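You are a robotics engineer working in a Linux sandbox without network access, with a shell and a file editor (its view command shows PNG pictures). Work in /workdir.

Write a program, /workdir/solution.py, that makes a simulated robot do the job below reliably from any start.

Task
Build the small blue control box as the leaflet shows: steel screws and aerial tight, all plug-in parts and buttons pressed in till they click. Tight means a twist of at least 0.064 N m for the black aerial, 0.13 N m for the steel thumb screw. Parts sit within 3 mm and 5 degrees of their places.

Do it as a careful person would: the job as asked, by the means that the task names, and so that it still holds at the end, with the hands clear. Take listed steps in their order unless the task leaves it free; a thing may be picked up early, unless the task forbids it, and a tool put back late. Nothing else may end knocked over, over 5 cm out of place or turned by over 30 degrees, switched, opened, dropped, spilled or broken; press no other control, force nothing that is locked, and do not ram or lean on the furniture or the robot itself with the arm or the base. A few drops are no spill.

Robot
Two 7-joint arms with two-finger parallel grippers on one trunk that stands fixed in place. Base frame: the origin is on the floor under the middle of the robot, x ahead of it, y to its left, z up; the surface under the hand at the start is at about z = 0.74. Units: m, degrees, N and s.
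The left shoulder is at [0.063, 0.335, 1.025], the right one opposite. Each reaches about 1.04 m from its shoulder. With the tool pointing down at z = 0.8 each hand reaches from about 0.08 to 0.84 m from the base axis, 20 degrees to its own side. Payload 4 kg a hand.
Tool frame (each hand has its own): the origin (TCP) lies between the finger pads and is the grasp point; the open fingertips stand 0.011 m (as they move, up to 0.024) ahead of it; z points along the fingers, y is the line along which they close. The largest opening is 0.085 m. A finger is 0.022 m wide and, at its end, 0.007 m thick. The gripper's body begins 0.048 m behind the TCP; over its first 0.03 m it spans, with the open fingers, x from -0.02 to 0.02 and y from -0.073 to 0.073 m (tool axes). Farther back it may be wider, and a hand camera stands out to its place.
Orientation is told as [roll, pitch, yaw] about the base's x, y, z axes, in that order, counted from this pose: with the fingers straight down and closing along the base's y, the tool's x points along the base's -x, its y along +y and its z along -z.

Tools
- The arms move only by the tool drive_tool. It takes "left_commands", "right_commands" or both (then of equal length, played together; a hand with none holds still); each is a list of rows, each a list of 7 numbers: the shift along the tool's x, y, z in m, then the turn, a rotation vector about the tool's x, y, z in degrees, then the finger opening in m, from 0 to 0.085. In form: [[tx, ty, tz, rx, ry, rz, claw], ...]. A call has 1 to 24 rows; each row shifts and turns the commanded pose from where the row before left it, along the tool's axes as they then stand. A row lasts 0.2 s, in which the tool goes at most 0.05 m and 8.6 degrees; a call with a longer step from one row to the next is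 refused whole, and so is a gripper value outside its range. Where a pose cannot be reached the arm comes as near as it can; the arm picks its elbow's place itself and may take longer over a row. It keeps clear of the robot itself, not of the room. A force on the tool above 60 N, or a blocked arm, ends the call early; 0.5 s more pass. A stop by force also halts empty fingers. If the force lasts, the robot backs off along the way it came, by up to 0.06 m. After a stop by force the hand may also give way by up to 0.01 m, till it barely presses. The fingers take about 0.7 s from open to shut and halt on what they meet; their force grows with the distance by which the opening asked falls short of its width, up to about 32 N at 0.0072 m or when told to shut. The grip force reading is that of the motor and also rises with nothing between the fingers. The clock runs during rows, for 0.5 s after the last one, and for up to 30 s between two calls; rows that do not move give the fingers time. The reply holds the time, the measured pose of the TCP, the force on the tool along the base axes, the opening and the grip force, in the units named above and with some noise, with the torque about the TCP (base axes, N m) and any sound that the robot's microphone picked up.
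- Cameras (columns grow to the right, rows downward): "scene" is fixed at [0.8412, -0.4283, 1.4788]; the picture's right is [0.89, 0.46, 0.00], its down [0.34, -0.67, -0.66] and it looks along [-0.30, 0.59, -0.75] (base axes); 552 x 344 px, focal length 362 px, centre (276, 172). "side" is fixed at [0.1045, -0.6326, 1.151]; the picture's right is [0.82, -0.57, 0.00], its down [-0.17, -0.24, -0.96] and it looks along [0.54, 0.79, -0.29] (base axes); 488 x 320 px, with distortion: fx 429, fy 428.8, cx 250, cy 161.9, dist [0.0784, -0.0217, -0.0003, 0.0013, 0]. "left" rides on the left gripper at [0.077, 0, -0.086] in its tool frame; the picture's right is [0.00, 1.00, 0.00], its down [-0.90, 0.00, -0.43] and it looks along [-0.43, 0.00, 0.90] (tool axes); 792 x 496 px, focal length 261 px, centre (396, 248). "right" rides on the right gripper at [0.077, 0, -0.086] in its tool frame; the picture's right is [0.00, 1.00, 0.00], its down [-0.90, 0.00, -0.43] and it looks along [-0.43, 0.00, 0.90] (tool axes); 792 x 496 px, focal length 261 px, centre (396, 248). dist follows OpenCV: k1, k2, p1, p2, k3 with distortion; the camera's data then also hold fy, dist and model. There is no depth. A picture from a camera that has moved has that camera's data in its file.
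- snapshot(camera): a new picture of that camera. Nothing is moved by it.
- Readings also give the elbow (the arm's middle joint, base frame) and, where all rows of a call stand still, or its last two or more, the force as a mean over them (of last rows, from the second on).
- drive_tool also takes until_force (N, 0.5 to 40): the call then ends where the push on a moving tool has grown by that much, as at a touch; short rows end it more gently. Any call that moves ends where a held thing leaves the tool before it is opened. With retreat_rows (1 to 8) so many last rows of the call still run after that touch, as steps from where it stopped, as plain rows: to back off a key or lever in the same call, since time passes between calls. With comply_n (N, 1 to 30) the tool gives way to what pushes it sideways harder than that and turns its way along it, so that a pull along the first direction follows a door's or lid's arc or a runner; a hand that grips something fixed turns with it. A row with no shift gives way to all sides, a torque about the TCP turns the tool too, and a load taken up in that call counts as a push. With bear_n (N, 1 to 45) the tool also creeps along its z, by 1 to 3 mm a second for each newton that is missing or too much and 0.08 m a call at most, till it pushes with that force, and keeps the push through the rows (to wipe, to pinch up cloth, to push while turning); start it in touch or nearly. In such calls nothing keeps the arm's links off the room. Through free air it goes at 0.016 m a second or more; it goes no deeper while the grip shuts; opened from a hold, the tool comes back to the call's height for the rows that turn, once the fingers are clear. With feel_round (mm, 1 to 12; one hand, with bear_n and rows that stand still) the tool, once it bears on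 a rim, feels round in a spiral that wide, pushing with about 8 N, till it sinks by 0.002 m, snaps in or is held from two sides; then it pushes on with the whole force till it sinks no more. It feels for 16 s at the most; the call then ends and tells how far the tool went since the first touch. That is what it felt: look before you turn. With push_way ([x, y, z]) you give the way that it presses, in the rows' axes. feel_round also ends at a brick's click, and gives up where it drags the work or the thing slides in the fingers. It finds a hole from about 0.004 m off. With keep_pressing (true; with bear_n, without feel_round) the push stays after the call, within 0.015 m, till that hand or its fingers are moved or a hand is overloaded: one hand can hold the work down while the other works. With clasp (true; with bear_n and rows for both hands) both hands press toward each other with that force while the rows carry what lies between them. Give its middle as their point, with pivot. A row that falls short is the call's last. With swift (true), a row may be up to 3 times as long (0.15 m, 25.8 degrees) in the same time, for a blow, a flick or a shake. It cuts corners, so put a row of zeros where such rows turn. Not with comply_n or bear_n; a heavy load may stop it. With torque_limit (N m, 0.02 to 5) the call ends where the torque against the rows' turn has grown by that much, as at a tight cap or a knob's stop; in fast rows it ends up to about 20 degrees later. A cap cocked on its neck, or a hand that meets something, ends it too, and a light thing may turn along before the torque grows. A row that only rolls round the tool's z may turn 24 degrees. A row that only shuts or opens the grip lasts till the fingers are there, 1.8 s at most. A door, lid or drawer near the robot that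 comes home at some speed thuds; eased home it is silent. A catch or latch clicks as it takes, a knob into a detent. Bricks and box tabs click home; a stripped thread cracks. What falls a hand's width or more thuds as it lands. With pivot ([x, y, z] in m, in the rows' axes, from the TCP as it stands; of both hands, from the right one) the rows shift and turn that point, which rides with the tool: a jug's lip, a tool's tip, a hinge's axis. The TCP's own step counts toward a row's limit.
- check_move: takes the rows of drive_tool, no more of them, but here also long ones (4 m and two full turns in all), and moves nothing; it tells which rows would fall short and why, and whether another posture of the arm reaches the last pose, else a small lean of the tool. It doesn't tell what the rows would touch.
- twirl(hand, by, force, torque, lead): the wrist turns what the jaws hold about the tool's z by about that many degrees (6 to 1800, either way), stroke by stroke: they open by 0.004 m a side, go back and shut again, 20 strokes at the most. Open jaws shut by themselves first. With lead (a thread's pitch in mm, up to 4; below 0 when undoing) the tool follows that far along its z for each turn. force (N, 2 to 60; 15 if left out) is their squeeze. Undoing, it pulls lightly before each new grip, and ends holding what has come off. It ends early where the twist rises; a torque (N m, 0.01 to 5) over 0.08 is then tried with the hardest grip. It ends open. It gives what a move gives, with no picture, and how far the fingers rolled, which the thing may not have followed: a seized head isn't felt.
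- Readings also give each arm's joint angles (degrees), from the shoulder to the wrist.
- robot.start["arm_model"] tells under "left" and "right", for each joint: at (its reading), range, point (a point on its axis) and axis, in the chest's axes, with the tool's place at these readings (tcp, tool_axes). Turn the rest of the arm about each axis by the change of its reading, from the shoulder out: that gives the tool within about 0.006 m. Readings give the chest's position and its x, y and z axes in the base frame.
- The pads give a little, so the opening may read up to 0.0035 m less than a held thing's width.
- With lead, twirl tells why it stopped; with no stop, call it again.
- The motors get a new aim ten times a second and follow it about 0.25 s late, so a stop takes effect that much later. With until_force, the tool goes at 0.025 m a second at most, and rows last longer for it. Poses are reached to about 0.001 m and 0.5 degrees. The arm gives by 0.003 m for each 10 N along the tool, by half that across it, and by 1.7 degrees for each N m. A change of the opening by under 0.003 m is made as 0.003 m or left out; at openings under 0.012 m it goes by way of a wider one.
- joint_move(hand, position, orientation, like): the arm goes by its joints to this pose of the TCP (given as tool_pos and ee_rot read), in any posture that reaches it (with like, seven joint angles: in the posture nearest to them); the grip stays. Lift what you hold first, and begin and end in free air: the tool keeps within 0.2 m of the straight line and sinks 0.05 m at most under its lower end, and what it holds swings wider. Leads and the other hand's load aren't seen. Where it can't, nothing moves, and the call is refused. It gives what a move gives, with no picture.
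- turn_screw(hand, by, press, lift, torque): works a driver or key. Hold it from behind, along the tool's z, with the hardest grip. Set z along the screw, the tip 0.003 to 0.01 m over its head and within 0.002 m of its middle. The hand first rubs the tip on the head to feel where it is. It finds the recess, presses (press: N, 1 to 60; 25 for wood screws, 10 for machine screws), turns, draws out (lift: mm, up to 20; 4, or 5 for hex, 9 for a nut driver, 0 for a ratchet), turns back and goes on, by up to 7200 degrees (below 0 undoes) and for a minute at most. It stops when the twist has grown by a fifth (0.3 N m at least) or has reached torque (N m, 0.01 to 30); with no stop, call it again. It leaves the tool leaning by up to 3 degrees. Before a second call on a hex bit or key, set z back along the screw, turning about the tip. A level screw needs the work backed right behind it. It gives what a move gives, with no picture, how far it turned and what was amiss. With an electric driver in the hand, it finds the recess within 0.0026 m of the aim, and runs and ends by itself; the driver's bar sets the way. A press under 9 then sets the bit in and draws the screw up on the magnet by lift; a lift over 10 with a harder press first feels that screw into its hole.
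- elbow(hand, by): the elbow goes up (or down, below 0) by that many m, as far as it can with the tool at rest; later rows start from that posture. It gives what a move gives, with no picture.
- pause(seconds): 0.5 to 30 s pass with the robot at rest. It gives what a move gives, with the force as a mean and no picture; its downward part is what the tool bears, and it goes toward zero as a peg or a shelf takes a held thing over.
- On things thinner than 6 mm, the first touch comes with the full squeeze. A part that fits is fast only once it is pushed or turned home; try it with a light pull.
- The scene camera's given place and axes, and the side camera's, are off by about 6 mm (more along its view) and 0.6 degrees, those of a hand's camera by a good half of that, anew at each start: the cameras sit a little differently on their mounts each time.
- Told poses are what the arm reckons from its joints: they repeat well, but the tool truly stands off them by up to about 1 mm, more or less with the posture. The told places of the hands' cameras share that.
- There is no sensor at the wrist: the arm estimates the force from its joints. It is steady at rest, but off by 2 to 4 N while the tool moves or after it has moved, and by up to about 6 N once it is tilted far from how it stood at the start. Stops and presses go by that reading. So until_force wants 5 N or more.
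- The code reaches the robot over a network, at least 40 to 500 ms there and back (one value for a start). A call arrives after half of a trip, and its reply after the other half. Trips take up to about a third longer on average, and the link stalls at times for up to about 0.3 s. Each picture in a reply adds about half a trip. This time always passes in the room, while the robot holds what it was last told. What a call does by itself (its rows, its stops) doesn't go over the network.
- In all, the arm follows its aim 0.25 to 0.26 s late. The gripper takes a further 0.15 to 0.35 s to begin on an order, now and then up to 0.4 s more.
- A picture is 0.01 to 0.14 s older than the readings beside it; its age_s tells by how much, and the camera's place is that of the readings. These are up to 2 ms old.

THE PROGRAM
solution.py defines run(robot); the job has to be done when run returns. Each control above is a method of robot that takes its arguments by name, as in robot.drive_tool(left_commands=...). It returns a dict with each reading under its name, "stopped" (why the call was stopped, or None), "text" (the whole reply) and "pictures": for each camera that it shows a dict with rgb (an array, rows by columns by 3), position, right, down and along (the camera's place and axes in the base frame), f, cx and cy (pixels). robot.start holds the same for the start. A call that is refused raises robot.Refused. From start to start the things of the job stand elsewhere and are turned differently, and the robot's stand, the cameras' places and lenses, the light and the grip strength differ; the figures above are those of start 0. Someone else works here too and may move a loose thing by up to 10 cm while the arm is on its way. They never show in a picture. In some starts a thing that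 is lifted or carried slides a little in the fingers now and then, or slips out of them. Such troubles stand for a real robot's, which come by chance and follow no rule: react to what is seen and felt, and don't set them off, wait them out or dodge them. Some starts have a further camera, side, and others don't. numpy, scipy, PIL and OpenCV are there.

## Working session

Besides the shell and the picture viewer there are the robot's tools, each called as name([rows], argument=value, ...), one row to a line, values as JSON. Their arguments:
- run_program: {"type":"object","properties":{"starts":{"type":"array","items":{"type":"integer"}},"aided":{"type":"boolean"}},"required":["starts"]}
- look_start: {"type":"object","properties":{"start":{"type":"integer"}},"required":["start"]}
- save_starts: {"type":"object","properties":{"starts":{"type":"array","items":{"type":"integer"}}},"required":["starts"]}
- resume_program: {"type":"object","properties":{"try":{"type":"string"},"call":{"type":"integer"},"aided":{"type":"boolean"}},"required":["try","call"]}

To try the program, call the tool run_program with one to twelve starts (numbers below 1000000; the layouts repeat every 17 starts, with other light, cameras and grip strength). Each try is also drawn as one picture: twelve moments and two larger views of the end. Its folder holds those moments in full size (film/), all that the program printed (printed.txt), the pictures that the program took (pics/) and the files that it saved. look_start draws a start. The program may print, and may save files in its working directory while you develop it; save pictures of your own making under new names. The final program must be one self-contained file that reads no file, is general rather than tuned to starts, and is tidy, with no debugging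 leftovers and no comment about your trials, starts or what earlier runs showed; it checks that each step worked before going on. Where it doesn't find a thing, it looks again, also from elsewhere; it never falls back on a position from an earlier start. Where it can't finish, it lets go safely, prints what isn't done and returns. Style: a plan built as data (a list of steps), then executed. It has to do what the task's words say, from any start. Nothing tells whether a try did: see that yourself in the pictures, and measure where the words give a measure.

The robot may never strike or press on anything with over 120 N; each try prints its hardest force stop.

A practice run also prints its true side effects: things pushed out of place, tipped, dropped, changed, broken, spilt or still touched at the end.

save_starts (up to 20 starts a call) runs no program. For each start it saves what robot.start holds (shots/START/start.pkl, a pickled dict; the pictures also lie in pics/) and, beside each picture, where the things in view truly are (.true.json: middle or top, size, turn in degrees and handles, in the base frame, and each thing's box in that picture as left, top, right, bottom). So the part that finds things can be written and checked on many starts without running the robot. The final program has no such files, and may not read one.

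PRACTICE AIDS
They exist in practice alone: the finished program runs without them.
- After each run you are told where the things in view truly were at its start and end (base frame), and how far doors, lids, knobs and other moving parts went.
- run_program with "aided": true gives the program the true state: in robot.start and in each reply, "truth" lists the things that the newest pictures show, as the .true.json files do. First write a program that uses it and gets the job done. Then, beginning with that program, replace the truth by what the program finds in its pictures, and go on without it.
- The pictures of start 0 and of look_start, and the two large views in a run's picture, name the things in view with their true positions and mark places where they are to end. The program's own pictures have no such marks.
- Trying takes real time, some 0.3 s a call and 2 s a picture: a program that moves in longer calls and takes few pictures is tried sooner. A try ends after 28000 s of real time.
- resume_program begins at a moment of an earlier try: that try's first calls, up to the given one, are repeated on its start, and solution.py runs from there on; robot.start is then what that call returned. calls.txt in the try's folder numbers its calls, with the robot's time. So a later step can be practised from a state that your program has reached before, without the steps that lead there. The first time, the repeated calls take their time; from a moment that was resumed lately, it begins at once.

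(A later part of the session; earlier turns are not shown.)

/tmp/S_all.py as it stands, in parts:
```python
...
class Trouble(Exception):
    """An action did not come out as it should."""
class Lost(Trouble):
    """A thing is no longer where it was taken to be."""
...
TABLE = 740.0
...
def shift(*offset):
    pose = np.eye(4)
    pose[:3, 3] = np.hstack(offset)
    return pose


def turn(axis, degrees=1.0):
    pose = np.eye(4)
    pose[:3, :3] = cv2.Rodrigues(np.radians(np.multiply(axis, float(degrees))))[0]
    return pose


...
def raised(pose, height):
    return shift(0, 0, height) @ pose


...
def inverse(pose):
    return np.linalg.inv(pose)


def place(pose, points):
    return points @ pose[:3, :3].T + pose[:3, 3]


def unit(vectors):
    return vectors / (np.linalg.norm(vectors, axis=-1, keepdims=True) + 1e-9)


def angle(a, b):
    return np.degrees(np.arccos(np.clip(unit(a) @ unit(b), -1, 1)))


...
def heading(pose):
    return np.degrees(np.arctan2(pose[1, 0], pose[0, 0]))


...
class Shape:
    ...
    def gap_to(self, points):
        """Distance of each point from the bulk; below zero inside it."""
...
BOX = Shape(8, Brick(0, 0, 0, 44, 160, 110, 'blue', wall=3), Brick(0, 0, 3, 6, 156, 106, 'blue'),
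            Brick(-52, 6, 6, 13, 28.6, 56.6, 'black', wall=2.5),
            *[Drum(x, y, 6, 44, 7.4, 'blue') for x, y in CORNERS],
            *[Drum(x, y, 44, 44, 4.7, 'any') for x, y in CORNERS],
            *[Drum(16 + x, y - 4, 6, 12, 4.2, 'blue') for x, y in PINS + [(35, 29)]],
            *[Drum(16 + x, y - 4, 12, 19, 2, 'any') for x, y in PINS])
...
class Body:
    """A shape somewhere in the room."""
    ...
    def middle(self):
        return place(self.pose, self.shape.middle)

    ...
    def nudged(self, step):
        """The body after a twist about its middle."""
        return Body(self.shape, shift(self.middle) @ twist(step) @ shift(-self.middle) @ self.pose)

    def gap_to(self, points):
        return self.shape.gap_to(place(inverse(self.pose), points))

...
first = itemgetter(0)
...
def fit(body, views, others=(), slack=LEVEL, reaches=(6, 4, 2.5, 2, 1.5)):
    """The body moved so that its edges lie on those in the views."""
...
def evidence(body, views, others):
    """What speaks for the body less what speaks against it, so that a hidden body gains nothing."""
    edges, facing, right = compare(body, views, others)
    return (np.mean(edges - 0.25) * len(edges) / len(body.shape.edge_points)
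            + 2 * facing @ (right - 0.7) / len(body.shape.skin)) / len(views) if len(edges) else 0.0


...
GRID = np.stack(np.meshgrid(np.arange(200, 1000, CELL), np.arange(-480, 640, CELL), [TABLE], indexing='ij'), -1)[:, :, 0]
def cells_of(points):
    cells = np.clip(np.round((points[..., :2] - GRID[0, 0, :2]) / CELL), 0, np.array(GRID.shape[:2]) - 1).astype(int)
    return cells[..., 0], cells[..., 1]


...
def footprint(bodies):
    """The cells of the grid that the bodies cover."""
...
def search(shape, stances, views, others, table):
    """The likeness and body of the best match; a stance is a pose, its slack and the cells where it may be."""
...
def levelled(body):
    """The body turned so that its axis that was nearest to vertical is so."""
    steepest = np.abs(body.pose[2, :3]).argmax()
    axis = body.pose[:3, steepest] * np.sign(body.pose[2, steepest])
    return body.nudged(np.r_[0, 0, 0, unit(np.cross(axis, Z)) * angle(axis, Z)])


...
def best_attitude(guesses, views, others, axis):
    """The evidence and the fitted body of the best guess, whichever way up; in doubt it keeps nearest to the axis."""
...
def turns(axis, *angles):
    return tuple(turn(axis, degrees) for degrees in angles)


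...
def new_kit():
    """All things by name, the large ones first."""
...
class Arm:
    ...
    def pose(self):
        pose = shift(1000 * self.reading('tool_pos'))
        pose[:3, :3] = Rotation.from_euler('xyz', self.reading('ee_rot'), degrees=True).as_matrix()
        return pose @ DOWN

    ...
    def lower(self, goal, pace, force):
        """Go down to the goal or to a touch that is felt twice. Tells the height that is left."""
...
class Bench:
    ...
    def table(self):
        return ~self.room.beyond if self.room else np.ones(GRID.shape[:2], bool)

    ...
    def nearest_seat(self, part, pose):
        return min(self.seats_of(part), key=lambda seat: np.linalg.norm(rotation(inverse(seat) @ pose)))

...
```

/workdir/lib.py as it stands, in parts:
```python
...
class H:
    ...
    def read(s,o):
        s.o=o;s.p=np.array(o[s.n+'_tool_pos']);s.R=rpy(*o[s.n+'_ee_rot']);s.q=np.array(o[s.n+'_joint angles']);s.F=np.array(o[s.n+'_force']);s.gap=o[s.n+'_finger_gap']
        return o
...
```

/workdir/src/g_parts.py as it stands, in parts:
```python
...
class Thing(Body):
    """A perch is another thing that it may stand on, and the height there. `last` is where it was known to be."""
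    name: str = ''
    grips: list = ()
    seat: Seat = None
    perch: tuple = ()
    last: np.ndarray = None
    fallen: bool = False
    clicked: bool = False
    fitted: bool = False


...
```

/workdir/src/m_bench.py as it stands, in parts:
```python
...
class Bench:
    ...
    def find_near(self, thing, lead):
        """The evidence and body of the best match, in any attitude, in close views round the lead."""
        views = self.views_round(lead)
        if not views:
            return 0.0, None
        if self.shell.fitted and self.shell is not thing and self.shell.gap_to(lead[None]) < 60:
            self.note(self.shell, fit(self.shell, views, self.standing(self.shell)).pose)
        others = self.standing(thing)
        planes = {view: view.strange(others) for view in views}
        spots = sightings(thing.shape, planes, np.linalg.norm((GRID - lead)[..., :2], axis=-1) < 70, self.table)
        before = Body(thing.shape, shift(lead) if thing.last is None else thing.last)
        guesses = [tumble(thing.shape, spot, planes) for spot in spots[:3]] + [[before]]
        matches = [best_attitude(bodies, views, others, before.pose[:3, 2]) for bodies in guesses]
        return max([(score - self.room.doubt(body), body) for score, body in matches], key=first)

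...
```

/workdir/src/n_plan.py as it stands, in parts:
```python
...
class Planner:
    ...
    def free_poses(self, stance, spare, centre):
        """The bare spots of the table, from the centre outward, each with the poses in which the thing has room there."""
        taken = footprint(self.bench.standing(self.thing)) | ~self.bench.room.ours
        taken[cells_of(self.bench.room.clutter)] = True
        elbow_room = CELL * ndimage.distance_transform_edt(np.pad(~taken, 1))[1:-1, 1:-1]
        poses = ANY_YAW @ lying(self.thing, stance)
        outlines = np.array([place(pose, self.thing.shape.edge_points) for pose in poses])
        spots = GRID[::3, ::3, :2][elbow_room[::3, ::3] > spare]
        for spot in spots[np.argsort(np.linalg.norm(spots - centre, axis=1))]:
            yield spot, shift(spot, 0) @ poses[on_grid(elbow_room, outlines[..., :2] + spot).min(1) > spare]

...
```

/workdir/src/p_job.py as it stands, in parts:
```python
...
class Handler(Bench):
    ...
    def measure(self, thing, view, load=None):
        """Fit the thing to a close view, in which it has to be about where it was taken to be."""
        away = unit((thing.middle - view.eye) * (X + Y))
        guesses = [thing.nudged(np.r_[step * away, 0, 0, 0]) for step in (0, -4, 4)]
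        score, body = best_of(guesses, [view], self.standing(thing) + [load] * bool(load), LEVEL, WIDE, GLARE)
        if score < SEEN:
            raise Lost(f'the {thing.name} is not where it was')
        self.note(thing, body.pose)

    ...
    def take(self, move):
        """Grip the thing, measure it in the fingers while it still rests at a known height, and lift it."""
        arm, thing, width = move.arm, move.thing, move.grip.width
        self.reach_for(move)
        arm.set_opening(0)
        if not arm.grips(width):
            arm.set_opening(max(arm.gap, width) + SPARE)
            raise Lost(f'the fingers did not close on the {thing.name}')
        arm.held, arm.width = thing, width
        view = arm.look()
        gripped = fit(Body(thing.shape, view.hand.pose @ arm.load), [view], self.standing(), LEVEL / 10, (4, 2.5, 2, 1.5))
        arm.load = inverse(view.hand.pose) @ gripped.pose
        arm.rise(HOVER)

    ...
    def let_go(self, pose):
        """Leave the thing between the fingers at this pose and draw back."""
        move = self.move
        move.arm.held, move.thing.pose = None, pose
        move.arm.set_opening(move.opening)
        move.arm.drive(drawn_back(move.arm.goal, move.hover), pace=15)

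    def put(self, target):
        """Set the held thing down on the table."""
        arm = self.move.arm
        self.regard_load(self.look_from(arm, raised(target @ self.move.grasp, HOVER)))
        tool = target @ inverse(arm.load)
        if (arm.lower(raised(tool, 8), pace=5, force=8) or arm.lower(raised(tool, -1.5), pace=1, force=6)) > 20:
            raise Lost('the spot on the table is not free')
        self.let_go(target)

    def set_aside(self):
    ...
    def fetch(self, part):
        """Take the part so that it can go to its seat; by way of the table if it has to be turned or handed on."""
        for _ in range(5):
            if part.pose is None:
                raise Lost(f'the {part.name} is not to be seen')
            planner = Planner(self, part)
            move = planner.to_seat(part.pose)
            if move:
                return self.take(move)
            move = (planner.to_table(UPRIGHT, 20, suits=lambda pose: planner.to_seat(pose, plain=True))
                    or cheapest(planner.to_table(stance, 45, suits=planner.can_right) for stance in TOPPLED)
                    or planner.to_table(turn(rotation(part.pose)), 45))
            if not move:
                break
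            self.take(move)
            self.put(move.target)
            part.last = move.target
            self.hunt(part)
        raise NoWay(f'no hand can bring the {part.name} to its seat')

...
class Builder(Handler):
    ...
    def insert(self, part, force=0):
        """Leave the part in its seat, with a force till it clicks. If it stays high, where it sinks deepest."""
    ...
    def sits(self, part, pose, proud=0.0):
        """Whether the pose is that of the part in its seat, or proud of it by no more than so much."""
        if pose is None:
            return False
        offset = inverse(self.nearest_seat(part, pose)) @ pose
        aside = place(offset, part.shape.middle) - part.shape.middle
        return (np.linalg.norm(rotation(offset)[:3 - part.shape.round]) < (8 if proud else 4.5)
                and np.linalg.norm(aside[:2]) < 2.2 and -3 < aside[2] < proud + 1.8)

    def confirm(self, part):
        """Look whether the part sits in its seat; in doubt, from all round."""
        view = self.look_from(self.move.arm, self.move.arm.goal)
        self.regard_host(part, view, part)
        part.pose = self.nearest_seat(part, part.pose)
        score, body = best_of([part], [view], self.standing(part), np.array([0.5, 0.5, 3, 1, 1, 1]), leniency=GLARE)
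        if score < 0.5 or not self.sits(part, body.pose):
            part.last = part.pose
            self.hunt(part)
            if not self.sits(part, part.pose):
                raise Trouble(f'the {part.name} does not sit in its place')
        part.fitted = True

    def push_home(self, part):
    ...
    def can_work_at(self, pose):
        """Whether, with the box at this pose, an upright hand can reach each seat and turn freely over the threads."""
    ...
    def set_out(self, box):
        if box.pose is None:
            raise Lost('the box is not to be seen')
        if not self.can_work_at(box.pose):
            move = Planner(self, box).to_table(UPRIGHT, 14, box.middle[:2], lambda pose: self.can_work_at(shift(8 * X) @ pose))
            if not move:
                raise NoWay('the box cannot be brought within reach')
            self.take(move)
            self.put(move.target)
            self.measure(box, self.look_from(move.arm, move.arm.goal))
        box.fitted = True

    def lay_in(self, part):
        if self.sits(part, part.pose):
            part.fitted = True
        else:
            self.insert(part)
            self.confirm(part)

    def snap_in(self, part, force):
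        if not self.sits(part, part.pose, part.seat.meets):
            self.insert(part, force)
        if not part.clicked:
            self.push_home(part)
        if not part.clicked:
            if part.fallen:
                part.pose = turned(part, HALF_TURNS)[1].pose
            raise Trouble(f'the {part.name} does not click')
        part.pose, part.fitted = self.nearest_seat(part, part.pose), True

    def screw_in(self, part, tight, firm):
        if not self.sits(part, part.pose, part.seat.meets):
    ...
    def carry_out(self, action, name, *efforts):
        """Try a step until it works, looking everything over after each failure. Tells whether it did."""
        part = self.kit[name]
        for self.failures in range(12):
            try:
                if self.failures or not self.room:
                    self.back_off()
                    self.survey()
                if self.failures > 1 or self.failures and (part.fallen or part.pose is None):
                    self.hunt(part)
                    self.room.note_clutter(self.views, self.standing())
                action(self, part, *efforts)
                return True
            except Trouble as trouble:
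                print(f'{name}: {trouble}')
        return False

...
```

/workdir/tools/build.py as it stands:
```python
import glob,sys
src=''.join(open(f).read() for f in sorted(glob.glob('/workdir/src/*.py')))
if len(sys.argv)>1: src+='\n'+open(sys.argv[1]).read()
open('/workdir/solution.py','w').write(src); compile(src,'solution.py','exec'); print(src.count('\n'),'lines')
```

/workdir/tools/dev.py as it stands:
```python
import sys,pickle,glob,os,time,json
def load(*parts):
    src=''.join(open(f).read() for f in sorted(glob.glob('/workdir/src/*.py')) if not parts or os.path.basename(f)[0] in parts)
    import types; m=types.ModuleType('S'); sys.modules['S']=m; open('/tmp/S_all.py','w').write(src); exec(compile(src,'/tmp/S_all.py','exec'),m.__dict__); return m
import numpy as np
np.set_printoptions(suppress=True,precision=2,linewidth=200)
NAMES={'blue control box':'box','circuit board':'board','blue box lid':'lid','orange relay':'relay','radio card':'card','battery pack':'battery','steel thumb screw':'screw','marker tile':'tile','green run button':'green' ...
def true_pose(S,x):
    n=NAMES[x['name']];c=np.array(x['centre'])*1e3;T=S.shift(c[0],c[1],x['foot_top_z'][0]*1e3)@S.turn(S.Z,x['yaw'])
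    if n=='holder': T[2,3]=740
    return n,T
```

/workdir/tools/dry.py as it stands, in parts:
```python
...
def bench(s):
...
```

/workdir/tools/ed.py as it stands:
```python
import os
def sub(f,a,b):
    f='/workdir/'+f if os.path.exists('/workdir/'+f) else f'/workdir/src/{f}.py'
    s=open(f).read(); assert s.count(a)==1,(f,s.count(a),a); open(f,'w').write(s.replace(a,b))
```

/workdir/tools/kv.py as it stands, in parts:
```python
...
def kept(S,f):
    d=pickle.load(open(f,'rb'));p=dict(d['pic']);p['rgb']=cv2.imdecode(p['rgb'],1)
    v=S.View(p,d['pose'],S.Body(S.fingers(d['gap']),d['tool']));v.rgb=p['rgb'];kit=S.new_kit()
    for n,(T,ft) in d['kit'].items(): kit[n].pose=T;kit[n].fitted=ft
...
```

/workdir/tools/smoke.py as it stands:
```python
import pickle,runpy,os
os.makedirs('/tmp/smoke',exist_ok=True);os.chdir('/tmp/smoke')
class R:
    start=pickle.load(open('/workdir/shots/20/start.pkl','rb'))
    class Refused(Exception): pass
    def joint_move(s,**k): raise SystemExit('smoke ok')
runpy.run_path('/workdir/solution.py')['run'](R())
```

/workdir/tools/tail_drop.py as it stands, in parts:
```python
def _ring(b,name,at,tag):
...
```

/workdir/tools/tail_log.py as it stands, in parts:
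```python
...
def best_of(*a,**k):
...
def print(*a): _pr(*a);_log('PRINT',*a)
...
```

```bash
cd /workdir; cat tools/dv.py; ls runs/038_start59 | grep -E '^v(1[5-9]|2[0-5])' | tr '\n' ' '; cat > /tmp/a.py <<'E'
import sys; sys.path.insert(0,'/workdir/tools')
from kv import *
S=load()
import glob
for f in sorted(glob.glob('/workdir/runs/038_start59/v*.pkl')):
    n=int(f.split('/v')[-1][:3])
    if not (165<n<260): continue
    d=pickle.load(open(f,'rb'))
    k=d['kit']; T={x['name']:x for x in d['truth']}
    b=k['box'][0]; l=k['lid'][0]
    tb=T.get('blue control box'); tl=T.get('blue box lid')
    print(f.split('/')[-1], np.round(b[:3,3],1), round(S.heading(b),1), '| lid', None if l is None else (np.round(l[:3,3],1), round(S.heading(l),1)), '| T', tb and (np.round(np.array(tb['centre'])*1e3,1), tb['yaw']), tl and (np.round(np.array(tl['centre'])*1e3,1), tl['yaw']))
E
python3 /tmp/a.py | cut -c1-230
```

```text
import sys; sys.path.insert(0,'/workdir/tools')
from dev import *
import cv2
def shapes(S): return dict(box=S.BOX,board=S.BOARD,lid=S.LID,relay=S.RELAY,card=S.CARD,battery=S.BATTERY,screw=S.SCREW,tile=S.TILE,green=S.button('green'),white=S.button('white'),black=S.button('black'),mushroom=S.MUSHROOM,aerial=S.AERIAL,rest=S.REST,holder=S.HOLDER)
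def told(S,p):
    C=np.eye(4);C[:3,:3]=S.Rotation.from_matrix(np.array([p['right'],p['down'],p['along']]).T).as_matrix();C[:3,3]=np.array(p['position'])*1e3;return C
def views(S,s):
    d=pickle.load(open(f'/workdir/data/s{s}.pkl','rb'));st=pickle.load(open(f'/workdir/shots/{s}/start.pkl','rb'))
    cal={h:S.calibrate(st['pictures'][h]) for h in('left','right')};V=[]
    for p in d['views']:
        T=told(S,p)@S.inverse(S.MOUNT);T[:3,3]=np.array(p['tool'])*1e3
        V.append(S.View(p,T@cal[p['side']],S.Body(S.fingers(85),T)));V[-1].rgb=p['rgb']
    return d,V,cal
def draw(S,v,body,others=(),zoom=3,size=240):
    pts=v.edges(body,others,2)[0];c=v.project(body.middle)
    A=np.array([[zoom,0,size/2-c[0]*zoom],[0,zoom,size/2-c[1]*zoom]]);im=cv2.warpAffine(np.ascontiguousarray((255*np.clip(v.image,0,1)**.8).astype(np.uint8)[:,:,::-1]),A,(size,size),flags=cv2.INTER_CUBIC)
    for u in v.project(pts)@A[:,:2].T+A[:,2]: cv2.circle(im,(int(u[0]*8),int(u[1]*8)),7,(0,0,255),-1,cv2.LINE_AA,3)
    return im
v151_box.pkl v161_lid.pkl v171_box.pkl v187_ring.pkl v190_ring.pkl v193_ring.pkl v196_ring.pkl v202_survey2.pkl v205_survey2.pkl v208_survey2.pkl v211_survey2.pkl v214_survey2.pkl v217_survey2.pkl v220_survey2.pkl v223_survey2.pkl v227_survey2.pkl v230_survey2.pkl v233_survey2.pkl v236_survey2.pkl v240_ring.pkl v243_ring.pkl v246_ring.pkl v249_ring.pkl v253_lid.pkl v171_box.pkl [657.   59.3 740. ] 75.3 | lid (array([ 692. , -138.7,  740. ]), np.float64(-92.6)) | T (array([656.,  59., 762.]), 75.0) (array([686., -48., 854.]), 75.0)
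v187_ring.pkl [656.5  58.9 740. ] 74.7 | lid (array([656.5,  58.9, 778. ]), np.float64(74.7)) | T (array([656.,  59., 762.]), 75.0) (array([656.,  59., 794.]), 75.0)
v190_ring.pkl [656.5  58.9 740. ] 74.7 | lid (array([656.5,  58.9, 778. ]), np.float64(74.7)) | T (array([656.,  59., 762.]), 75.0) (array([656.,  59., 794.]), 75.0)
v193_ring.pkl [656.5  58.9 740. ] 74.7 | lid (array([656.5,  58.9, 778. ]), np.float64(74.7)) | T (array([656.,  59., 762.]), 75.0) (array([656.,  59., 794.]), 75.0)
v196_ring.pkl [656.5  58.9 740. ] 74.7 | lid (array([656.5,  58.9, 778. ]), np.float64(74.7)) | T (array([656.,  59., 762.]), 75.0) (array([656.,  59., 794.]), 75.0)
v202_survey2.pkl [655.8  56.2 740. ] 75.0 | lid (array([656.6,  58.6, 778.8]), np.float64(74.9)) | T (array([656.,  59., 762.]), 75.0) (array([656.,  59., 794.]), 75.0)
v205_survey2.pkl [655.8  56.2 740. ] 75.0 | lid (array([656.6,  58.6, 778.8]), np.float64(74.9)) | T (array([656.,  59., 762.]), 75.0) (array([656.,  59., 794.]), 75.0)
v208_survey2.pkl [655.8  56.2 740. ] 75.0 | lid (array([656.6,  58.6, 778.8]), np.float64(74.9)) | T (array([656.,  59., 762.]), 75.0) (array([656.,  59., 794.]), 75.0)
v211_survey2.pkl [655.8  56.2 740. ] 75.0 | lid (array([656.6,  58.6, 778.8]), np.float64(74.9)) | T (array([656.,  59., 762.]), 75.0) (array([656.,  59., 794.]), 75.0)
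v214_survey2.pkl [655.8  56.2 740. ] 75.0 | lid (array([656.6,  58.6, 778.8]), np.float64(74.9)) | T (array([656.,  59., 762.]), 75.0) (array([656.,  59., 794.]), 75.0)
v217_survey2.pkl [655.8  56.2 740. ] 75.0 | lid (array([656.6,  58.6, 778.8]), np.float64(74.9)) | T (array([656.,  59., 762.]), 75.0) (array([656.,  59., 794.]), 75.0)
v220_survey2.pkl [655.8  56.2 740. ] 75.0 | lid (array([656.6,  58.6, 778.8]), np.float64(74.9)) | T (array([656.,  59., 762.]), 75.0) (array([656.,  59., 794.]), 75.0)
v223_survey2.pkl [655.8  56.2 740. ] 75.0 | lid (array([656.6,  58.6, 778.8]), np.float64(74.9)) | T (array([656.,  59., 762.]), 75.0) (array([656.,  59., 794.]), 75.0)
v227_survey2.pkl [655.8  56.2 740. ] 75.0 | lid (array([656.6,  58.6, 778.8]), np.float64(74.9)) | T (array([656.,  59., 762.]), 75.0) (array([656.,  59., 794.]), 75.0)
v230_survey2.pkl [655.8  56.2 740. ] 75.0 | lid (array([656.6,  58.6, 778.8]), np.float64(74.9)) | T (array([656.,  59., 762.]), 75.0) (array([656.,  59., 794.]), 75.0)
v233_survey2.pkl [655.8  56.2 740. ] 75.0 | lid (array([656.6,  58.6, 778.8]), np.float64(74.9)) | T (array([656.,  59., 762.]), 75.0) (array([656.,  59., 794.]), 75.0)
v236_survey2.pkl [655.8  56.2 740. ] 75.0 | lid (array([656.6,  58.6, 778.8]), np.float64(74.9)) | T (array([656.,  59., 762.]), 75.0) (array([656.,  59., 794.]), 75.0)
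v240_ring.pkl [655.8  56.2 740. ] 75.0 | lid None | T (array([656.,  59., 762.]), 75.0) (array([656.,  59., 794.]), 75.0)
v243_ring.pkl [655.8  56.2 740. ] 75.0 | lid None | T (array([656.,  59., 762.]), 75.0) (array([656.,  59., 794.]), 75.0)
v246_ring.pkl [655.8  56.2 740. ] 75.0 | lid None | T (array([656.,  59., 762.]), 75.0) (array([656.,  59., 794.]), 75.0)
v249_ring.pkl [655.8  56.2 740. ] 75.0 | lid None | T (array([656.,  59., 762.]), 75.0) (array([656.,  59., 794.]), 75.0)
v253_lid.pkl [655.   55.5 740. ] 74.6 | lid (array([656.7,  58.6, 778.8]), np.float64(74.9)) | T (array([656.,  59., 762.]), 75.0) (array([656.,  59., 794.]), 75.0)
```

```bash
cd /workdir; cat > /tmp/a.py <<'E'
import sys; sys.path.insert(0,'/workdir/tools')
from kv import *
S=load()
import glob,re
for run in sorted(glob.glob('/workdir/runs/03[678]_start*')):
    for l in open(run+'/log.txt'):
        m=re.match(r'\[(\d+) .*TROUBLE in measure the lid is not',l)
        if m:
            f=glob.glob(run+'/v%03d_lid.pkl'%int(m[1]))
            if not f: continue
            d,v,kit=kept(S,f[0]);lid=kit['lid']
            if not lid.fitted: continue
            T={x['name']:x for x in d['truth']};tl=T['blue box lid']
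            cand=[t for n,t in kit.items() if n in('first screw','second screw','aerial') and not t.fitted and t.pose is not None and lid.gap_to(t.middle[None])<40]
            if not cand: print(run,m[1],'no screw');continue
            p=cand[0];oth=[x for x in kit.values() if x is not lid and x.pose is not None]
            out=[]
            for yaw in (0,-3,-6,-9,-12,-15,3,6):
                g=S.Body(lid.shape,S.shift(p.middle)@S.turn(S.Z,yaw)@S.shift(-p.middle)@lid.pose)
                sc,b=S.best_of([g],[v],oth,S.LEVEL,S.WIDE,S.GLARE);out.append('%d:%.2f'%(yaw,sc))
            print(run[-11:],m[1],p.name,'turned %.1f'%((tl['yaw']-S.heading(lid.pose)+180)%360-180),np.round(np.array(tl['centre'][:2])*1e3-lid.middle[:2],1),*out)
E
python3 /tmp/a.py
```

```text
036_start28 460 second screw turned -1.5 [-9.5 -0.8] 0:0.12 -3:0.10 -6:0.10 -9:0.09 -12:0.06 -15:0.07 3:0.15 6:0.21
036_start35 308 first screw turned -2.0 [-2.9 -6.9] 0:0.20 -3:0.15 -6:0.11 -9:0.08 -12:0.06 -15:0.07 3:0.27 6:0.16
037_start42 482 second screw turned 0.0 [-5.5 -8.5] 0:0.21 -3:0.11 -6:0.12 -9:0.09 -12:0.08 -15:0.07 3:0.23 6:0.16
038_start48 280 first screw turned -6.8 [ 5.2 -7.1] 0:0.13 -3:0.70 -6:0.70 -9:0.71 -12:0.17 -15:0.11 3:0.09 6:0.11
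038_start48 470 second screw turned 6.4 [ 3.8 -7.2] 0:0.33 -3:0.22 -6:0.14 -9:0.16 -12:0.15 -15:0.14 3:0.76 6:0.76
038_start50 386 first screw turned -9.8 [12.4  9.8] 0:0.12 -3:0.18 -6:0.21 -9:0.74 -12:0.74 -15:0.35 3:0.09 6:0.07
038_start59 1000 second screw turned -9.4 [13.1  3.9] 0:0.08 -3:0.15 -6:0.49 -9:0.63 -12:0.62 -15:0.20 3:0.07 6:0.08
038_start62 432 second screw turned -8.1 [12.  -3.1] 0:0.13 -3:0.21 -6:0.69 -9:0.69 -12:0.69 -15:0.18 3:0.11 6:0.11
```

```bash
cd /workdir; for d in runs/0[23]*_start*; do [ -f $d/log.txt ] && awk -v d=${d#runs/} '/STEP/{s=$4$5} /TROUBLE.*not where it was/{if(!p){print d, s, $7,$8,$9; p=1}}' $d/log.txt; done | column -c 200; cat > /tmp/a.py <<'E'
import sys; sys.path.insert(0,'/workdir/tools')
from kv import *
S=load()
fs=sorted(glob.glob('/workdir/runs/038_start66/v*_ring.pkl'))[:4]
V=[kept(S,f) for f in fs];kit=V[0][2];box=kit['box'];views=[v for _,v,_ in V]
oth=[x for x in kit.values() if x is not box and x.pose is not None]
sc,b=S.best_attitude([box],views,oth,S.Z);print(fs[0][-20:],sc,S.angle(b.pose[:3,2],S.Z),b.pose[:3,3])
l=S.fit(S.levelled(b),views,oth,S.LEVEL+np.r_[S.Z,0,0,0]);print(S.evidence(l,views,oth))
print([x for x in V[0][0]['truth'] if 'control box' in x['name']])
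E
python3 /tmp/a.py
```

```text
art66/v1029_ring.pkl 0.3211798622677523 2.833762006263552 [664.35  82.56 744.42]
0.19802806642175383
[{'name': 'blue control box', 'centre': [0.665, 0.083, 0.766], 'size': [0.16, 0.11, 0.044], 'yaw': 57.0, 'tilt': 3, 'foot_top_z': [0.739, 0.793]}]bash: column: command not found
```

```bash
cd /workdir; for d in runs/03*_start*; do [ -f $d/log.txt ] && awk -v d=${d#runs/} '/STEP/{s=$4$5} /TROUBLE.*not where it was/{if(!p){printf "%s %s:%s; ", d, s, $7; p=1}}' $d/log.txt; done; echo; grep -h -i -E "someone|moved by|other worker|was moved" runs/03[678]*/printed.txt | head -3; ls runs/038_start66 | grep -v '^v' | head -20
```

```text
030_start28 battery:battery; 034_start17 relay:relay; 036_start28 secondscrew:lid; 036_start35 firstscrew:lid; 037_start42 secondscrew:lid; 038_start48 firstscrew:lid; 038_start50 firstscrew:lid; 038_start59 secondscrew:lid; 038_start62 secondscrew:lid; 038_start66 board:box; 
bench1.pkl
bench10.pkl
bench11.pkl
bench12.pkl
bench2.pkl
bench3.pkl
bench4.pkl
bench5.pkl
bench6.pkl
bench7.pkl
bench8.pkl
bench9.pkl
calls.txt
film
film.png
log.txt
pics
printed.txt
solution.py
```

```bash
cd /workdir; cat > /tmp/a.py <<'E'
import glob,pickle,re,numpy as np
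N={'blue control box':'box','circuit board':'board','blue box lid':'lid','orange relay':'relay','radio card':'card','battery pack':'battery','marker tile':'tile','green run button':'green button','white home button':'white button','black grip button':'black button','red stop mushroom':'mushroom','black aerial':'aerial','board rest':'rest','small parts holder':'holder'}
for run in sorted(glob.glob('/workdir/runs/03*_start*')):
    try: log=open(run+'/log.txt').read()
    except: continue
    took={}
    for m in re.finditer(r'\[(\d+) \d+\]  take (\w+(?: button)?)',log): took.setdefault(m[2],int(m[1]))
    s=run.split('start')[-1];first={};out=[];done=set()
    try:
        import json
        for f in glob.glob(f'/workdir/shots/{s}/pics/*.true.json'):
            d=json.load(open(f));d=d['things'] if isinstance(d,dict) else d
            for x in d:
                if x['name'] in N: first[N[x['name']]]=(0,np.array(x['centre']))
    except Exception as e: pass
    for f in sorted(glob.glob(run+'/v*.pkl'),key=lambda f:int(re.search(r'/v(\d+)',f)[1])):
        n=int(re.search(r'/v(\d+)',f)[1])
        for x in pickle.load(open(f,'rb'))['truth']:
            k=N.get(x['name'])
            if not k or k in done or n>took.get(k,9999)+6: continue
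            c=np.array(x['centre'])
            if k in first and np.linalg.norm(c-first[k][1])>.025 and not (k=='box' and n>150):
                out.append(f'{k} {1e3*np.linalg.norm(c-first[k][1]):.0f}mm between {first[k][0]} and {n} (taken {took.get(k)})');done.add(k)
            first[k]=(n,c)
    if out: print(run[-11:],out)
E
python3 /tmp/a.py
```

```text
034_start17 ['relay 53mm between 65 and 69 (taken 65)']
038_start66 ['lid 73mm between 44 and 62 (taken None)']
```

```bash
cd /workdir; cat > /tmp/e.py <<'E'
import sys; sys.path.insert(0,'/workdir/tools')
from ed import sub
sub('p_job','''        """Fit the thing to a close view, in which it has to be about where it was taken to be."""
        away = unit((thing.middle - view.eye) * (X + Y))
        guesses = [thing.nudged(np.r_[step * away, 0, 0, 0]) for step in (0, -4, 4)]
''','''        """Fit the thing to a close view. It has to be about where it was taken to be, or swung round its load."""
        away = unit((thing.middle - view.eye) * (X + Y))
        guesses = [thing.nudged(np.r_[step * away, 0, 0, 0]) for step in (0, -4, 4)]
        for swing in turns(Z, -15, -10, -5, 5) if load else ():
            guesses.append(Body(thing.shape, shift(load.middle) @ swing @ shift(-load.middle) @ thing.pose))
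''')
sub('p_job','''        arm.held, arm.width = thing, width
''','''        arm.held, arm.width, thing.handled = thing, width, True
''')
sub('p_job','''        """Set the held thing down on the table."""
''','''        """Set the held thing down on the table. Tells how much too high it touched."""
''')
sub('p_job','''        if (arm.lower(raised(tool, 8), pace=5, force=8) or arm.lower(raised(tool, -1.5), pace=1, force=6)) > 20:
            raise Lost('the spot on the table is not free')
        self.let_go(target)
''','''        if not arm.lower(raised(tool, 8), pace=5, force=8):
            arm.lower(raised(tool, -1.5), pace=1, force=6)
        height = arm.pose[2, 3] - tool[2, 3]
        if height > 28:
            raise Lost('the spot on the table is not free')
        self.let_go(target)
        return height
''')
sub('p_job','''                and np.linalg.norm(aside[:2]) < 2.2 and''','''                and np.linalg.norm(aside[:2]) < 2 + part.shape.size / 80 and''')
sub('p_job','''                raise Trouble(f'the {part.name} does not sit in its place')
        part.fitted = True
''','''                raise Trouble(f'the {part.name} does not sit in its place')
        self.note_fitted(part)
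''')
sub('p_job','''    def confirm(self, part):
''','''    def note_fitted(self, part):
        part.pose, part.fitted = self.nearest_seat(part, part.pose), True

    def confirm(self, part):
''')
sub('p_job','''        if not self.can_work_at(box.pose):
''','''        askew = np.abs(box.points - Body(BOX, shift(0, 0, TABLE)).points)[:, 2].max() > 2.5
        if askew or not self.can_work_at(box.pose):
''')
sub('p_job','''            self.put(move.target)
            self.measure(box,''','''            if self.put(move.target) > 2.5:
                raise Trouble('the box came down on something')
            self.measure(box,''')
sub('p_job','''        if self.sits(part, part.pose):
            part.fitted = True
''','''        if self.sits(part, part.pose):
            self.note_fitted(part)
''')
sub('p_job','''        part.pose, part.fitted = self.nearest_seat(part, part.pose), True

    def screw_in''','''        self.note_fitted(part)

    def screw_in''')
sub('p_job','(part.fallen or part.pose is None)','(part.handled or part.pose is None)')
sub('g_parts','''    fallen: bool = False
''','''    handled: bool = False
    fallen: bool = False
''')
sub('m_bench','self.shell is not thing and','thing not in (self.shell, self.kit[\'lid\']) and')
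sub('n_plan','''        taken[cells_of(self.bench.room.clutter)] = True
''','''        taken |= footprint([self.thing]) & (place(inverse(self.thing.pose), GRID)[..., 2] < -5)
        taken[cells_of(self.bench.room.clutter)] = True
''')
E
python3 /tmp/e.py; python3 - <<'E'
import sys; sys.path.insert(0,'/workdir/tools')
from dv import *
S=load()
for n,t in S.new_kit().items(): print(n, round(t.shape.size), end='; ')
E
```

```text
box 100; lid 98; holder 83; board 55; rest 46; battery 31; relay 19; mushroom 29; card 21; aerial 39; tile 20; green button 17; white button 17; black button 17; second screw 18; first screw 18; 
```

```bash
cd /workdir; sed -i 's|2 + part.shape.size / 80|2 + part.shape.size / 50|' src/p_job.py; python3 tools/build.py tools/tail_log.py; python3 tools/smoke.py 2>&1 | tail -1
```

```text
1963 lines
AttributeError: 'R' object has no attribute 'drive_tool'
```

run_program(starts=[59,66,50,67,68,72,76,79], aided=true)

```text
start 59: the program ran to its end; ended at 1713 s after 729 calls; force stops 0; side effects: none; picture: runs/039_start59/film.png
truly, at the start (base frame, m): blue control box middle [0.661, 0.06, 0.762], turned 91.0 degrees; circuit board middle [0.484, 0.294, 0.759], turned 28.0 degrees; blue box lid middle [0.692, -0.139, 0.756], turned -93.0 degrees; orange relay middle [0.582, 0.355, 0.753], turned 21.0 degrees; radio card middle [0.676, 0.301, 0.759], turned -93.0 degrees; battery pack middle [0.381, 0.248, 0.754], turned -43.0 degrees; steel thumb screw middle [0.51, 0.153, 0.752], turned 104.0 degrees; steel thumb screw middle [0.541, 0.045, 0.752], turned -10.0 degrees; marker tile middle [0.554, -0.115, 0.747], turned -119.0 degrees; green run button middle [0.549, -0.205, 0.747], turned 131.0 degrees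; white home button middle [0.524, -0.041, 0.747], turned 3.0 degrees; black grip button middle [0.382, 0.001, 0.747], turned -179.0 degrees; red stop mushroom middle [0.434, -0.082, 0.754], turned -118.0 degrees; black aerial middle [0.715, 0.216, 0.791], turned -93.0 degrees; board rest middle [0.51, 0.245, 0.746], turned -100.0 degrees; small parts holder middle [0.695, 0.272, 0.751], turned -93.0 degrees
truly, at the end (base frame, m): blue control box middle [0.641, 0.064, 0.762], turned 66.0 degrees; circuit board middle [0.651, 0.077, 0.762], turned 67.0 degrees; blue box lid middle [0.641, 0.064, 0.794], turned 66.0 degrees; orange relay middle [0.668, 0.097, 0.77], turned 67.0 degrees; radio card middle [0.626, 0.083, 0.769], turned -114.0 degrees; battery pack middle [0.615, 0.018, 0.76], turned -113.0 degrees; steel thumb screw middle [0.628, 0.145, 0.79], turned 52.0 degrees; steel thumb screw middle [0.654, -0.017, 0.79], turned -62.0 degrees; marker tile middle [0.641, 0.104, 0.796], turned 66.0 degrees; green run button middle [0.654, 0.023, 0.8], turned 152.0 degrees; white home button middle [0.671, 0.064, 0.8], turned 10.0 degrees; black grip button middle [0.689, 0.104, 0.8], turned -159.0 degrees; red stop mushroom middle [0.623, 0.068, 0.816], turned -97.0 degrees; black aerial middle [0.584, 0.024, 0.829], turned -113.0 degrees; marker plate middle [0.495, -0.502, 0.774], turned -90.0 degrees; gripper motor middle [0.525, -0.42, 0.764], turned -82.0 degrees
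white button: the fingers did not close on the white button
black button: the black button is not to be seen

start 66: the program ran to its end; ended at 2298 s after 857 calls; force stops 0; side effects: none; picture: runs/039_start66/film.png
truly, at the start (base frame, m): blue control box middle [0.711, 0.1, 0.762], turned -4.0 degrees; circuit board middle [0.457, 0.223, 0.75], turned 12.0 degrees; blue box lid middle [0.745, -0.087, 0.756], turned -107.0 degrees; orange relay middle [0.465, 0.066, 0.753], turned 153.0 degrees; radio card middle [0.74, 0.309, 0.759], turned -93.0 degrees; battery pack middle [0.667, 0.341, 0.754], turned 86.0 degrees; steel thumb screw middle [0.766, 0.424, 0.752], turned -125.0 degrees; steel thumb screw middle [0.632, 0.383, 0.752], turned 46.0 degrees; marker tile middle [0.681, 0.207, 0.747], turned -44.0 degrees; green run button middle [0.473, 0.133, 0.747], turned -126.0 degrees; white home button middle [0.448, -0.145, 0.747], turned 90.0 degrees; black grip button middle [0.567, -0.127, 0.747], turned 13.0 degrees; red stop mushroom middle [0.561, -0.074, 0.754], turned 90.0 degrees; black aerial middle [0.777, 0.223, 0.791], turned -93.0 degrees; board rest middle [0.58, 0.275, 0.746], turned -90.0 degrees; small parts holder middle [0.758, 0.28, 0.751], turned -93.0 degrees
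truly, at the end (base frame, m): blue control box middle [0.664, 0.093, 0.762], turned 60.0 degrees; circuit board middle [0.676, 0.106, 0.762], turned 60.0 degrees; blue box lid middle [0.664, 0.093, 0.794], turned 60.0 degrees; orange relay middle [0.695, 0.123, 0.77], turned -120.0 degrees; radio card middle [0.652, 0.115, 0.769], turned -120.0 degrees; battery pack middle [0.633, 0.052, 0.76], turned 60.0 degrees; steel thumb screw middle [0.661, 0.175, 0.79], turned -160.0 degrees; steel thumb screw middle [0.668, 0.012, 0.79], turned -13.0 degrees; marker tile middle [0.669, 0.133, 0.796], turned 61.0 degrees; green run button middle [0.672, 0.052, 0.8], turned -63.0 degrees; white home button middle [0.694, 0.09, 0.8], turned 120.0 degrees; black grip button middle [0.717, 0.128, 0.8], turned 43.0 degrees; red stop mushroom middle [0.647, 0.099, 0.816], turned 105.0 degrees; black aerial middle [0.603, 0.06, 0.829], turned -101.0 degrees; marker plate middle [0.545, -0.452, 0.774], turned -90.0 degrees; gripper motor middle [0.575, -0.37, 0.764], turned -82.0 degrees
board: the fingers did not close on the board
green button: the green button is not where it was

start 50: the program ran to its end; ended at 1819 s after 807 calls; force stops 0; side effects: none; picture: runs/039_start50/film.png
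truly, at the start (base frame, m): blue control box middle [0.604, 0.07, 0.762], turned -86.0 degrees; circuit board middle [0.469, 0.081, 0.75], turned -116.0 degrees; blue box lid middle [0.685, -0.21, 0.756], turned -85.0 degrees; orange relay middle [0.466, 0.26, 0.753], turned 137.0 degrees; radio card middle [0.686, 0.291, 0.759], turned -84.0 degrees; battery pack middle [0.565, 0.288, 0.754], turned 106.0 degrees; steel thumb screw middle [0.788, 0.308, 0.752], turned 47.0 degrees; steel thumb screw middle [0.669, -0.053, 0.752], turned -168.0 degrees; marker tile middle [0.473, -0.004, 0.747], turned -67.0 degrees; green run button middle [0.723, 0.115, 0.747], turned -110.0 degrees; white home button middle [0.52, -0.091, 0.747], turned -60.0 degrees; black grip button middle [0.581, -0.162, 0.747], turned 22.0 degrees; red stop mushroom middle [0.513, -0.221, 0.754], turned 167.0 degrees; black aerial middle [0.737, 0.212, 0.791], turned -84.0 degrees; board rest middle [0.53, 0.225, 0.746], turned -90.0 degrees; small parts holder middle [0.709, 0.265, 0.751], turned -84.0 degrees
truly, at the end (base frame, m): blue control box middle [0.592, 0.072, 0.762], turned -98.0 degrees; circuit board middle [0.586, 0.057, 0.762], turned -98.0 degrees; blue box lid middle [0.592, 0.072, 0.794], turned -98.0 degrees; orange relay middle [0.575, 0.033, 0.77], turned 83.0 degrees; radio card middle [0.612, 0.057, 0.769], turned -98.0 degrees; battery pack middle [0.605, 0.123, 0.76], turned 82.0 degrees; steel thumb screw middle [0.558, 0.146, 0.79], turned 36.0 degrees; steel thumb screw middle [0.626, -0.002, 0.79], turned 111.0 degrees; marker tile middle [0.603, 0.033, 0.796], turned -97.0 degrees; green run button middle [0.569, 0.107, 0.8], turned -118.0 degrees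; white home button middle [0.563, 0.064, 0.8], turned -53.0 degrees; black grip button middle [0.557, 0.02, 0.8], turned 47.0 degrees; red stop mushroom middle [0.611, 0.073, 0.816], turned -171.0 degrees; black aerial middle [0.636, 0.126, 0.829], turned -88.0 degrees; marker plate middle [0.495, -0.502, 0.774], turned -90.0 degrees; gripper motor middle [0.525, -0.42, 0.764], turned -82.0 degrees
lid: the lid slipped out of the fingers
first screw: the first screw is not to be seen
second screw: the fingers did not close on the second screw

start 67: the program ran to its end; ended at 1605 s after 603 calls; force stops 0; side effects: none; picture: runs/039_start67/film.png
truly, at the start (base frame, m): blue control box middle [0.604, 0.07, 0.762], turned -86.0 degrees; circuit board middle [0.469, 0.081, 0.75], turned -116.0 degrees; blue box lid middle [0.685, -0.21, 0.756], turned -85.0 degrees; orange relay middle [0.466, 0.26, 0.753], turned 137.0 degrees; radio card middle [0.686, 0.291, 0.759], turned -84.0 degrees; battery pack middle [0.565, 0.288, 0.754], turned 106.0 degrees; steel thumb screw middle [0.788, 0.308, 0.752], turned 47.0 degrees; steel thumb screw middle [0.669, -0.053, 0.752], turned -168.0 degrees; marker tile middle [0.473, -0.003, 0.747], turned -67.0 degrees; green run button middle [0.723, 0.116, 0.747], turned -110.0 degrees; white home button middle [0.52, -0.091, 0.747], turned -60.0 degrees; black grip button middle [0.581, -0.162, 0.747], turned 22.0 degrees; red stop mushroom middle [0.513, -0.221, 0.754], turned 167.0 degrees; black aerial middle [0.737, 0.213, 0.791], turned -84.0 degrees; board rest middle [0.53, 0.225, 0.746], turned -90.0 degrees; brass pinion middle [0.525, -0.345, 0.75], turned -90.0 degrees
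truly, at the end (base frame, m): blue control box middle [0.59, 0.078, 0.762], turned -94.0 degrees; circuit board middle [0.585, 0.062, 0.762], turned -94.0 degrees; blue box lid middle [0.59, 0.078, 0.794], turned -94.0 degrees; orange relay middle [0.575, 0.038, 0.77], turned 86.0 degrees; radio card middle [0.61, 0.064, 0.769], turned -94.0 degrees; battery pack middle [0.6, 0.129, 0.76], turned 87.0 degrees; steel thumb screw middle [0.551, 0.15, 0.79], turned -2.0 degrees; steel thumb screw middle [0.629, 0.006, 0.79], turned 113.0 degrees; marker tile middle [0.604, 0.04, 0.796], turned -94.0 degrees; green run button middle [0.565, 0.112, 0.8], turned -114.0 degrees; white home button middle [0.562, 0.068, 0.8], turned -49.0 degrees; black grip button middle [0.558, 0.024, 0.8], turned 49.0 degrees; red stop mushroom middle [0.609, 0.081, 0.816], turned -166.0 degrees; black aerial middle [0.631, 0.135, 0.829], turned -85.0 degrees; marker plate middle [0.495, -0.502, 0.774], turned -90.0 degrees; gripper motor middle [0.525, -0.42, 0.764], turned -82.0 degrees

start 68: the program ran to its end; ended at 1405 s after 606 calls; force stops 0; side effects: none; picture: runs/039_start68/film.png
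truly, at the start (base frame, m): blue control box middle [0.6, 0.059, 0.762], turned -88.0 degrees; circuit board middle [0.435, 0.255, 0.75], turned 138.0 degrees; blue box lid middle [0.622, -0.136, 0.756], turned -91.0 degrees; orange relay middle [0.408, 0.013, 0.753], turned -117.0 degrees; radio card middle [0.694, 0.285, 0.759], turned -95.0 degrees; battery pack middle [0.455, 0.112, 0.754], turned -77.0 degrees; steel thumb screw middle [0.522, 0.33, 0.752], turned -149.0 degrees; steel thumb screw middle [0.633, 0.369, 0.752], turned 15.0 degrees; marker tile middle [0.737, 0.082, 0.747], turned -90.0 degrees; green run button middle [0.515, -0.066, 0.747], turned -106.0 degrees; white home button middle [0.695, -0.023, 0.747], turned -151.0 degrees; black grip button middle [0.459, 0.172, 0.747], turned -23.0 degrees; red stop mushroom middle [0.495, 0.015, 0.754], turned -73.0 degrees; black aerial middle [0.729, 0.199, 0.791], turned -95.0 degrees; board rest middle [0.53, 0.225, 0.746], turned -90.0 degrees; small parts holder middle [0.712, 0.256, 0.751], turned -95.0 degrees
truly, at the end (base frame, m): blue control box middle [0.592, 0.062, 0.762], turned -94.0 degrees; circuit board middle [0.587, 0.046, 0.762], turned -94.0 degrees; blue box lid middle [0.593, 0.062, 0.794], turned -94.0 degrees; orange relay middle [0.578, 0.021, 0.77], turned -94.0 degrees; radio card middle [0.613, 0.048, 0.769], turned -94.0 degrees; battery pack middle [0.602, 0.113, 0.76], turned -94.0 degrees; steel thumb screw middle [0.553, 0.133, 0.79], turned 150.0 degrees; steel thumb screw middle [0.632, -0.01, 0.79], turned -1.0 degrees; marker tile middle [0.606, 0.024, 0.796], turned -93.0 degrees; green run button middle [0.567, 0.096, 0.8], turned -96.0 degrees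; white home button middle [0.564, 0.052, 0.8], turned -148.0 degrees; black grip button middle [0.561, 0.008, 0.8], turned -42.0 degrees; red stop mushroom middle [0.611, 0.065, 0.816], turned -62.0 degrees; black aerial middle [0.633, 0.119, 0.829], turned -93.0 degrees; marker plate middle [0.495, -0.502, 0.774], turned -90.0 degrees; gripper motor middle [0.525, -0.42, 0.764], turned -82.0 degrees

start 72: the program ran to its end; ended at 1722 s after 675 calls; force stops 0; side effects: none; picture: runs/039_start72/film.png
truly, at the start (base frame, m): blue control box middle [0.738, 0.147, 0.762], turned 89.0 degrees; circuit board middle [0.521, 0.254, 0.75], turned -39.0 degrees; blue box lid middle [0.775, -0.075, 0.756], turned -73.0 degrees; orange relay middle [0.611, 0.121, 0.753], turned 127.0 degrees; radio card middle [0.773, 0.414, 0.759], turned -101.0 degrees; battery pack middle [0.656, 0.442, 0.754], turned -31.0 degrees; steel thumb screw middle [0.569, 0.117, 0.752], turned 55.0 degrees; steel thumb screw middle [0.742, 0.263, 0.752], turned 126.0 degrees; marker tile middle [0.583, 0.007, 0.747], turned -153.0 degrees; green run button middle [0.506, -0.087, 0.747], turned -177.0 degrees; white home button middle [0.614, 0.234, 0.747], turned -23.0 degrees; black grip button middle [0.556, 0.064, 0.747], turned -158.0 degrees; red stop mushroom middle [0.616, -0.179, 0.754], turned -118.0 degrees; black aerial middle [0.798, 0.324, 0.791], turned -101.0 degrees; brass pinion middle [0.625, -0.245, 0.75], turned -90.0 degrees; gripper motor middle [0.625, -0.32, 0.764], turned -82.0 degrees
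truly, at the end (base frame, m): blue control box middle [0.469, 0.124, 0.762], turned 54.0 degrees; circuit board middle [0.482, 0.135, 0.762], turned 54.0 degrees; blue box lid middle [0.469, 0.125, 0.794], turned 54.0 degrees; orange relay middle [0.503, 0.15, 0.77], turned 53.0 degrees; radio card middle [0.459, 0.146, 0.769], turned -126.0 degrees; battery pack middle [0.433, 0.086, 0.76], turned -126.0 degrees; steel thumb screw middle [0.474, 0.206, 0.79], turned -10.0 degrees; steel thumb screw middle [0.464, 0.043, 0.79], turned 62.0 degrees; marker tile middle [0.477, 0.164, 0.796], turned 54.0 degrees; green run button middle [0.472, 0.082, 0.8], turned -168.0 degrees; white home button middle [0.498, 0.118, 0.8], turned -44.0 degrees; black grip button middle [0.524, 0.153, 0.8], turned -149.0 degrees; red stop mushroom middle [0.452, 0.132, 0.816], turned -86.0 degrees; black aerial middle [0.404, 0.097, 0.829], turned -137.0 degrees; marker plate middle [0.595, -0.402, 0.774], turned -90.0 degrees; marker plate holder middle [0.595, -0.402, 0.747], turned -90.0 degrees
lid: the fingers did not close on the lid

start 76: the program ran to its end; ended at 1748 s after 640 calls; force stops 0; side effects: none; picture: runs/039_start76/film.png
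truly, at the start (base frame, m): blue control box middle [0.661, 0.059, 0.762], turned 91.0 degrees; circuit board middle [0.484, 0.293, 0.759], turned 28.0 degrees; blue box lid middle [0.692, -0.139, 0.756], turned -93.0 degrees; orange relay middle [0.582, 0.355, 0.753], turned 21.0 degrees; radio card middle [0.677, 0.301, 0.759], turned -93.0 degrees; battery pack middle [0.381, 0.248, 0.754], turned -43.0 degrees; steel thumb screw middle [0.51, 0.153, 0.752], turned 104.0 degrees; steel thumb screw middle [0.541, 0.045, 0.752], turned -10.0 degrees; marker tile middle [0.554, -0.115, 0.747], turned -119.0 degrees; green run button middle [0.549, -0.205, 0.747], turned 131.0 degrees; white home button middle [0.524, -0.041, 0.747], turned 3.0 degrees; black grip button middle [0.382, 0.001, 0.747], turned -179.0 degrees; red stop mushroom middle [0.434, -0.082, 0.754], turned -118.0 degrees; black aerial middle [0.715, 0.216, 0.791], turned -93.0 degrees; board rest middle [0.51, 0.245, 0.746], turned -100.0 degrees; small parts holder middle [0.695, 0.272, 0.751], turned -93.0 degrees
truly, at the end (base frame, m): blue control box middle [0.639, 0.064, 0.762], turned 65.0 degrees; circuit board middle [0.649, 0.077, 0.762], turned 65.0 degrees; blue box lid middle [0.639, 0.064, 0.794], turned 66.0 degrees; orange relay middle [0.667, 0.096, 0.77], turned 66.0 degrees; battery pack middle [0.612, 0.019, 0.76], turned -114.0 degrees; steel thumb screw middle [0.65, -0.017, 0.79], turned 32.0 degrees; steel thumb screw middle [0.628, 0.145, 0.79], turned -64.0 degrees; marker tile middle [0.64, 0.104, 0.796], turned 65.0 degrees; green run button middle [0.652, 0.023, 0.8], turned 152.0 degrees; white home button middle [0.67, 0.063, 0.8], turned 9.0 degrees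; black grip button middle [0.688, 0.103, 0.8], turned -159.0 degrees; red stop mushroom middle [0.621, 0.068, 0.816], turned -98.0 degrees; black aerial middle [0.582, 0.024, 0.829], turned -114.0 degrees; marker plate middle [0.495, -0.502, 0.774], turned -90.0 degrees; gripper motor middle [0.525, -0.42, 0.764], turned -82.0 degrees; brass pinion middle [0.525, -0.345, 0.75], turned -90.0 degrees

start 79: the program ran to its end; ended at 1538 s after 634 calls; force stops 0; side effects: none; picture: runs/039_start79/film.png
truly, at the start (base frame, m): blue control box middle [0.571, 0.07, 0.762], turned 40.0 degrees; circuit board middle [0.547, 0.23, 0.762], turned -82.0 degrees; blue box lid middle [0.66, -0.162, 0.756], turned -74.0 degrees; orange relay middle [0.358, 0.101, 0.753], turned -134.0 degrees; radio card middle [0.705, 0.268, 0.759], turned -89.0 degrees; battery pack middle [0.866, 0.296, 0.754], turned -95.0 degrees; steel thumb screw middle [0.581, 0.347, 0.752], turned 88.0 degrees; steel thumb screw middle [0.703, 0.079, 0.752], turned 53.0 degrees; marker tile middle [0.472, -0.104, 0.747], turned 81.0 degrees; green run button middle [0.416, -0.118, 0.747], turned -59.0 degrees; white home button middle [0.43, 0.065, 0.747], turned 170.0 degrees; black grip button middle [0.716, -0.009, 0.747], turned 142.0 degrees; red stop mushroom middle [0.382, 0.033, 0.754], turned 88.0 degrees; black aerial middle [0.748, 0.186, 0.791], turned -89.0 degrees; board rest middle [0.547, 0.23, 0.746], turned -82.0 degrees; brass pinion middle [0.525, -0.345, 0.75], turned -90.0 degrees
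truly, at the end (base frame, m): blue control box middle [0.564, 0.08, 0.762], turned 37.0 degrees; circuit board middle [0.579, 0.086, 0.762], turned 37.0 degrees; blue box lid middle [0.564, 0.08, 0.794], turned 37.0 degrees; orange relay middle [0.604, 0.094, 0.77], turned -143.0 degrees; radio card middle [0.561, 0.103, 0.769], turned -143.0 degrees; battery pack middle [0.519, 0.053, 0.76], turned -143.0 degrees; steel thumb screw middle [0.535, 0.003, 0.79], turned 21.0 degrees; steel thumb screw middle [0.593, 0.156, 0.79], turned -47.0 degrees; marker tile middle [0.584, 0.115, 0.796], turned 36.0 degrees; green run button middle [0.555, 0.038, 0.8], turned -52.0 degrees; white home button middle [0.59, 0.065, 0.8], turned 162.0 degrees; black grip button middle [0.625, 0.091, 0.8], turned 149.0 degrees; red stop mushroom middle [0.55, 0.092, 0.816], turned 110.0 degrees; black aerial middle [0.494, 0.073, 0.829], turned -105.0 degrees; marker plate middle [0.495, -0.502, 0.774], turned -90.0 degrees; gripper motor middle [0.525, -0.42, 0.764], turned -82.0 degrees
```

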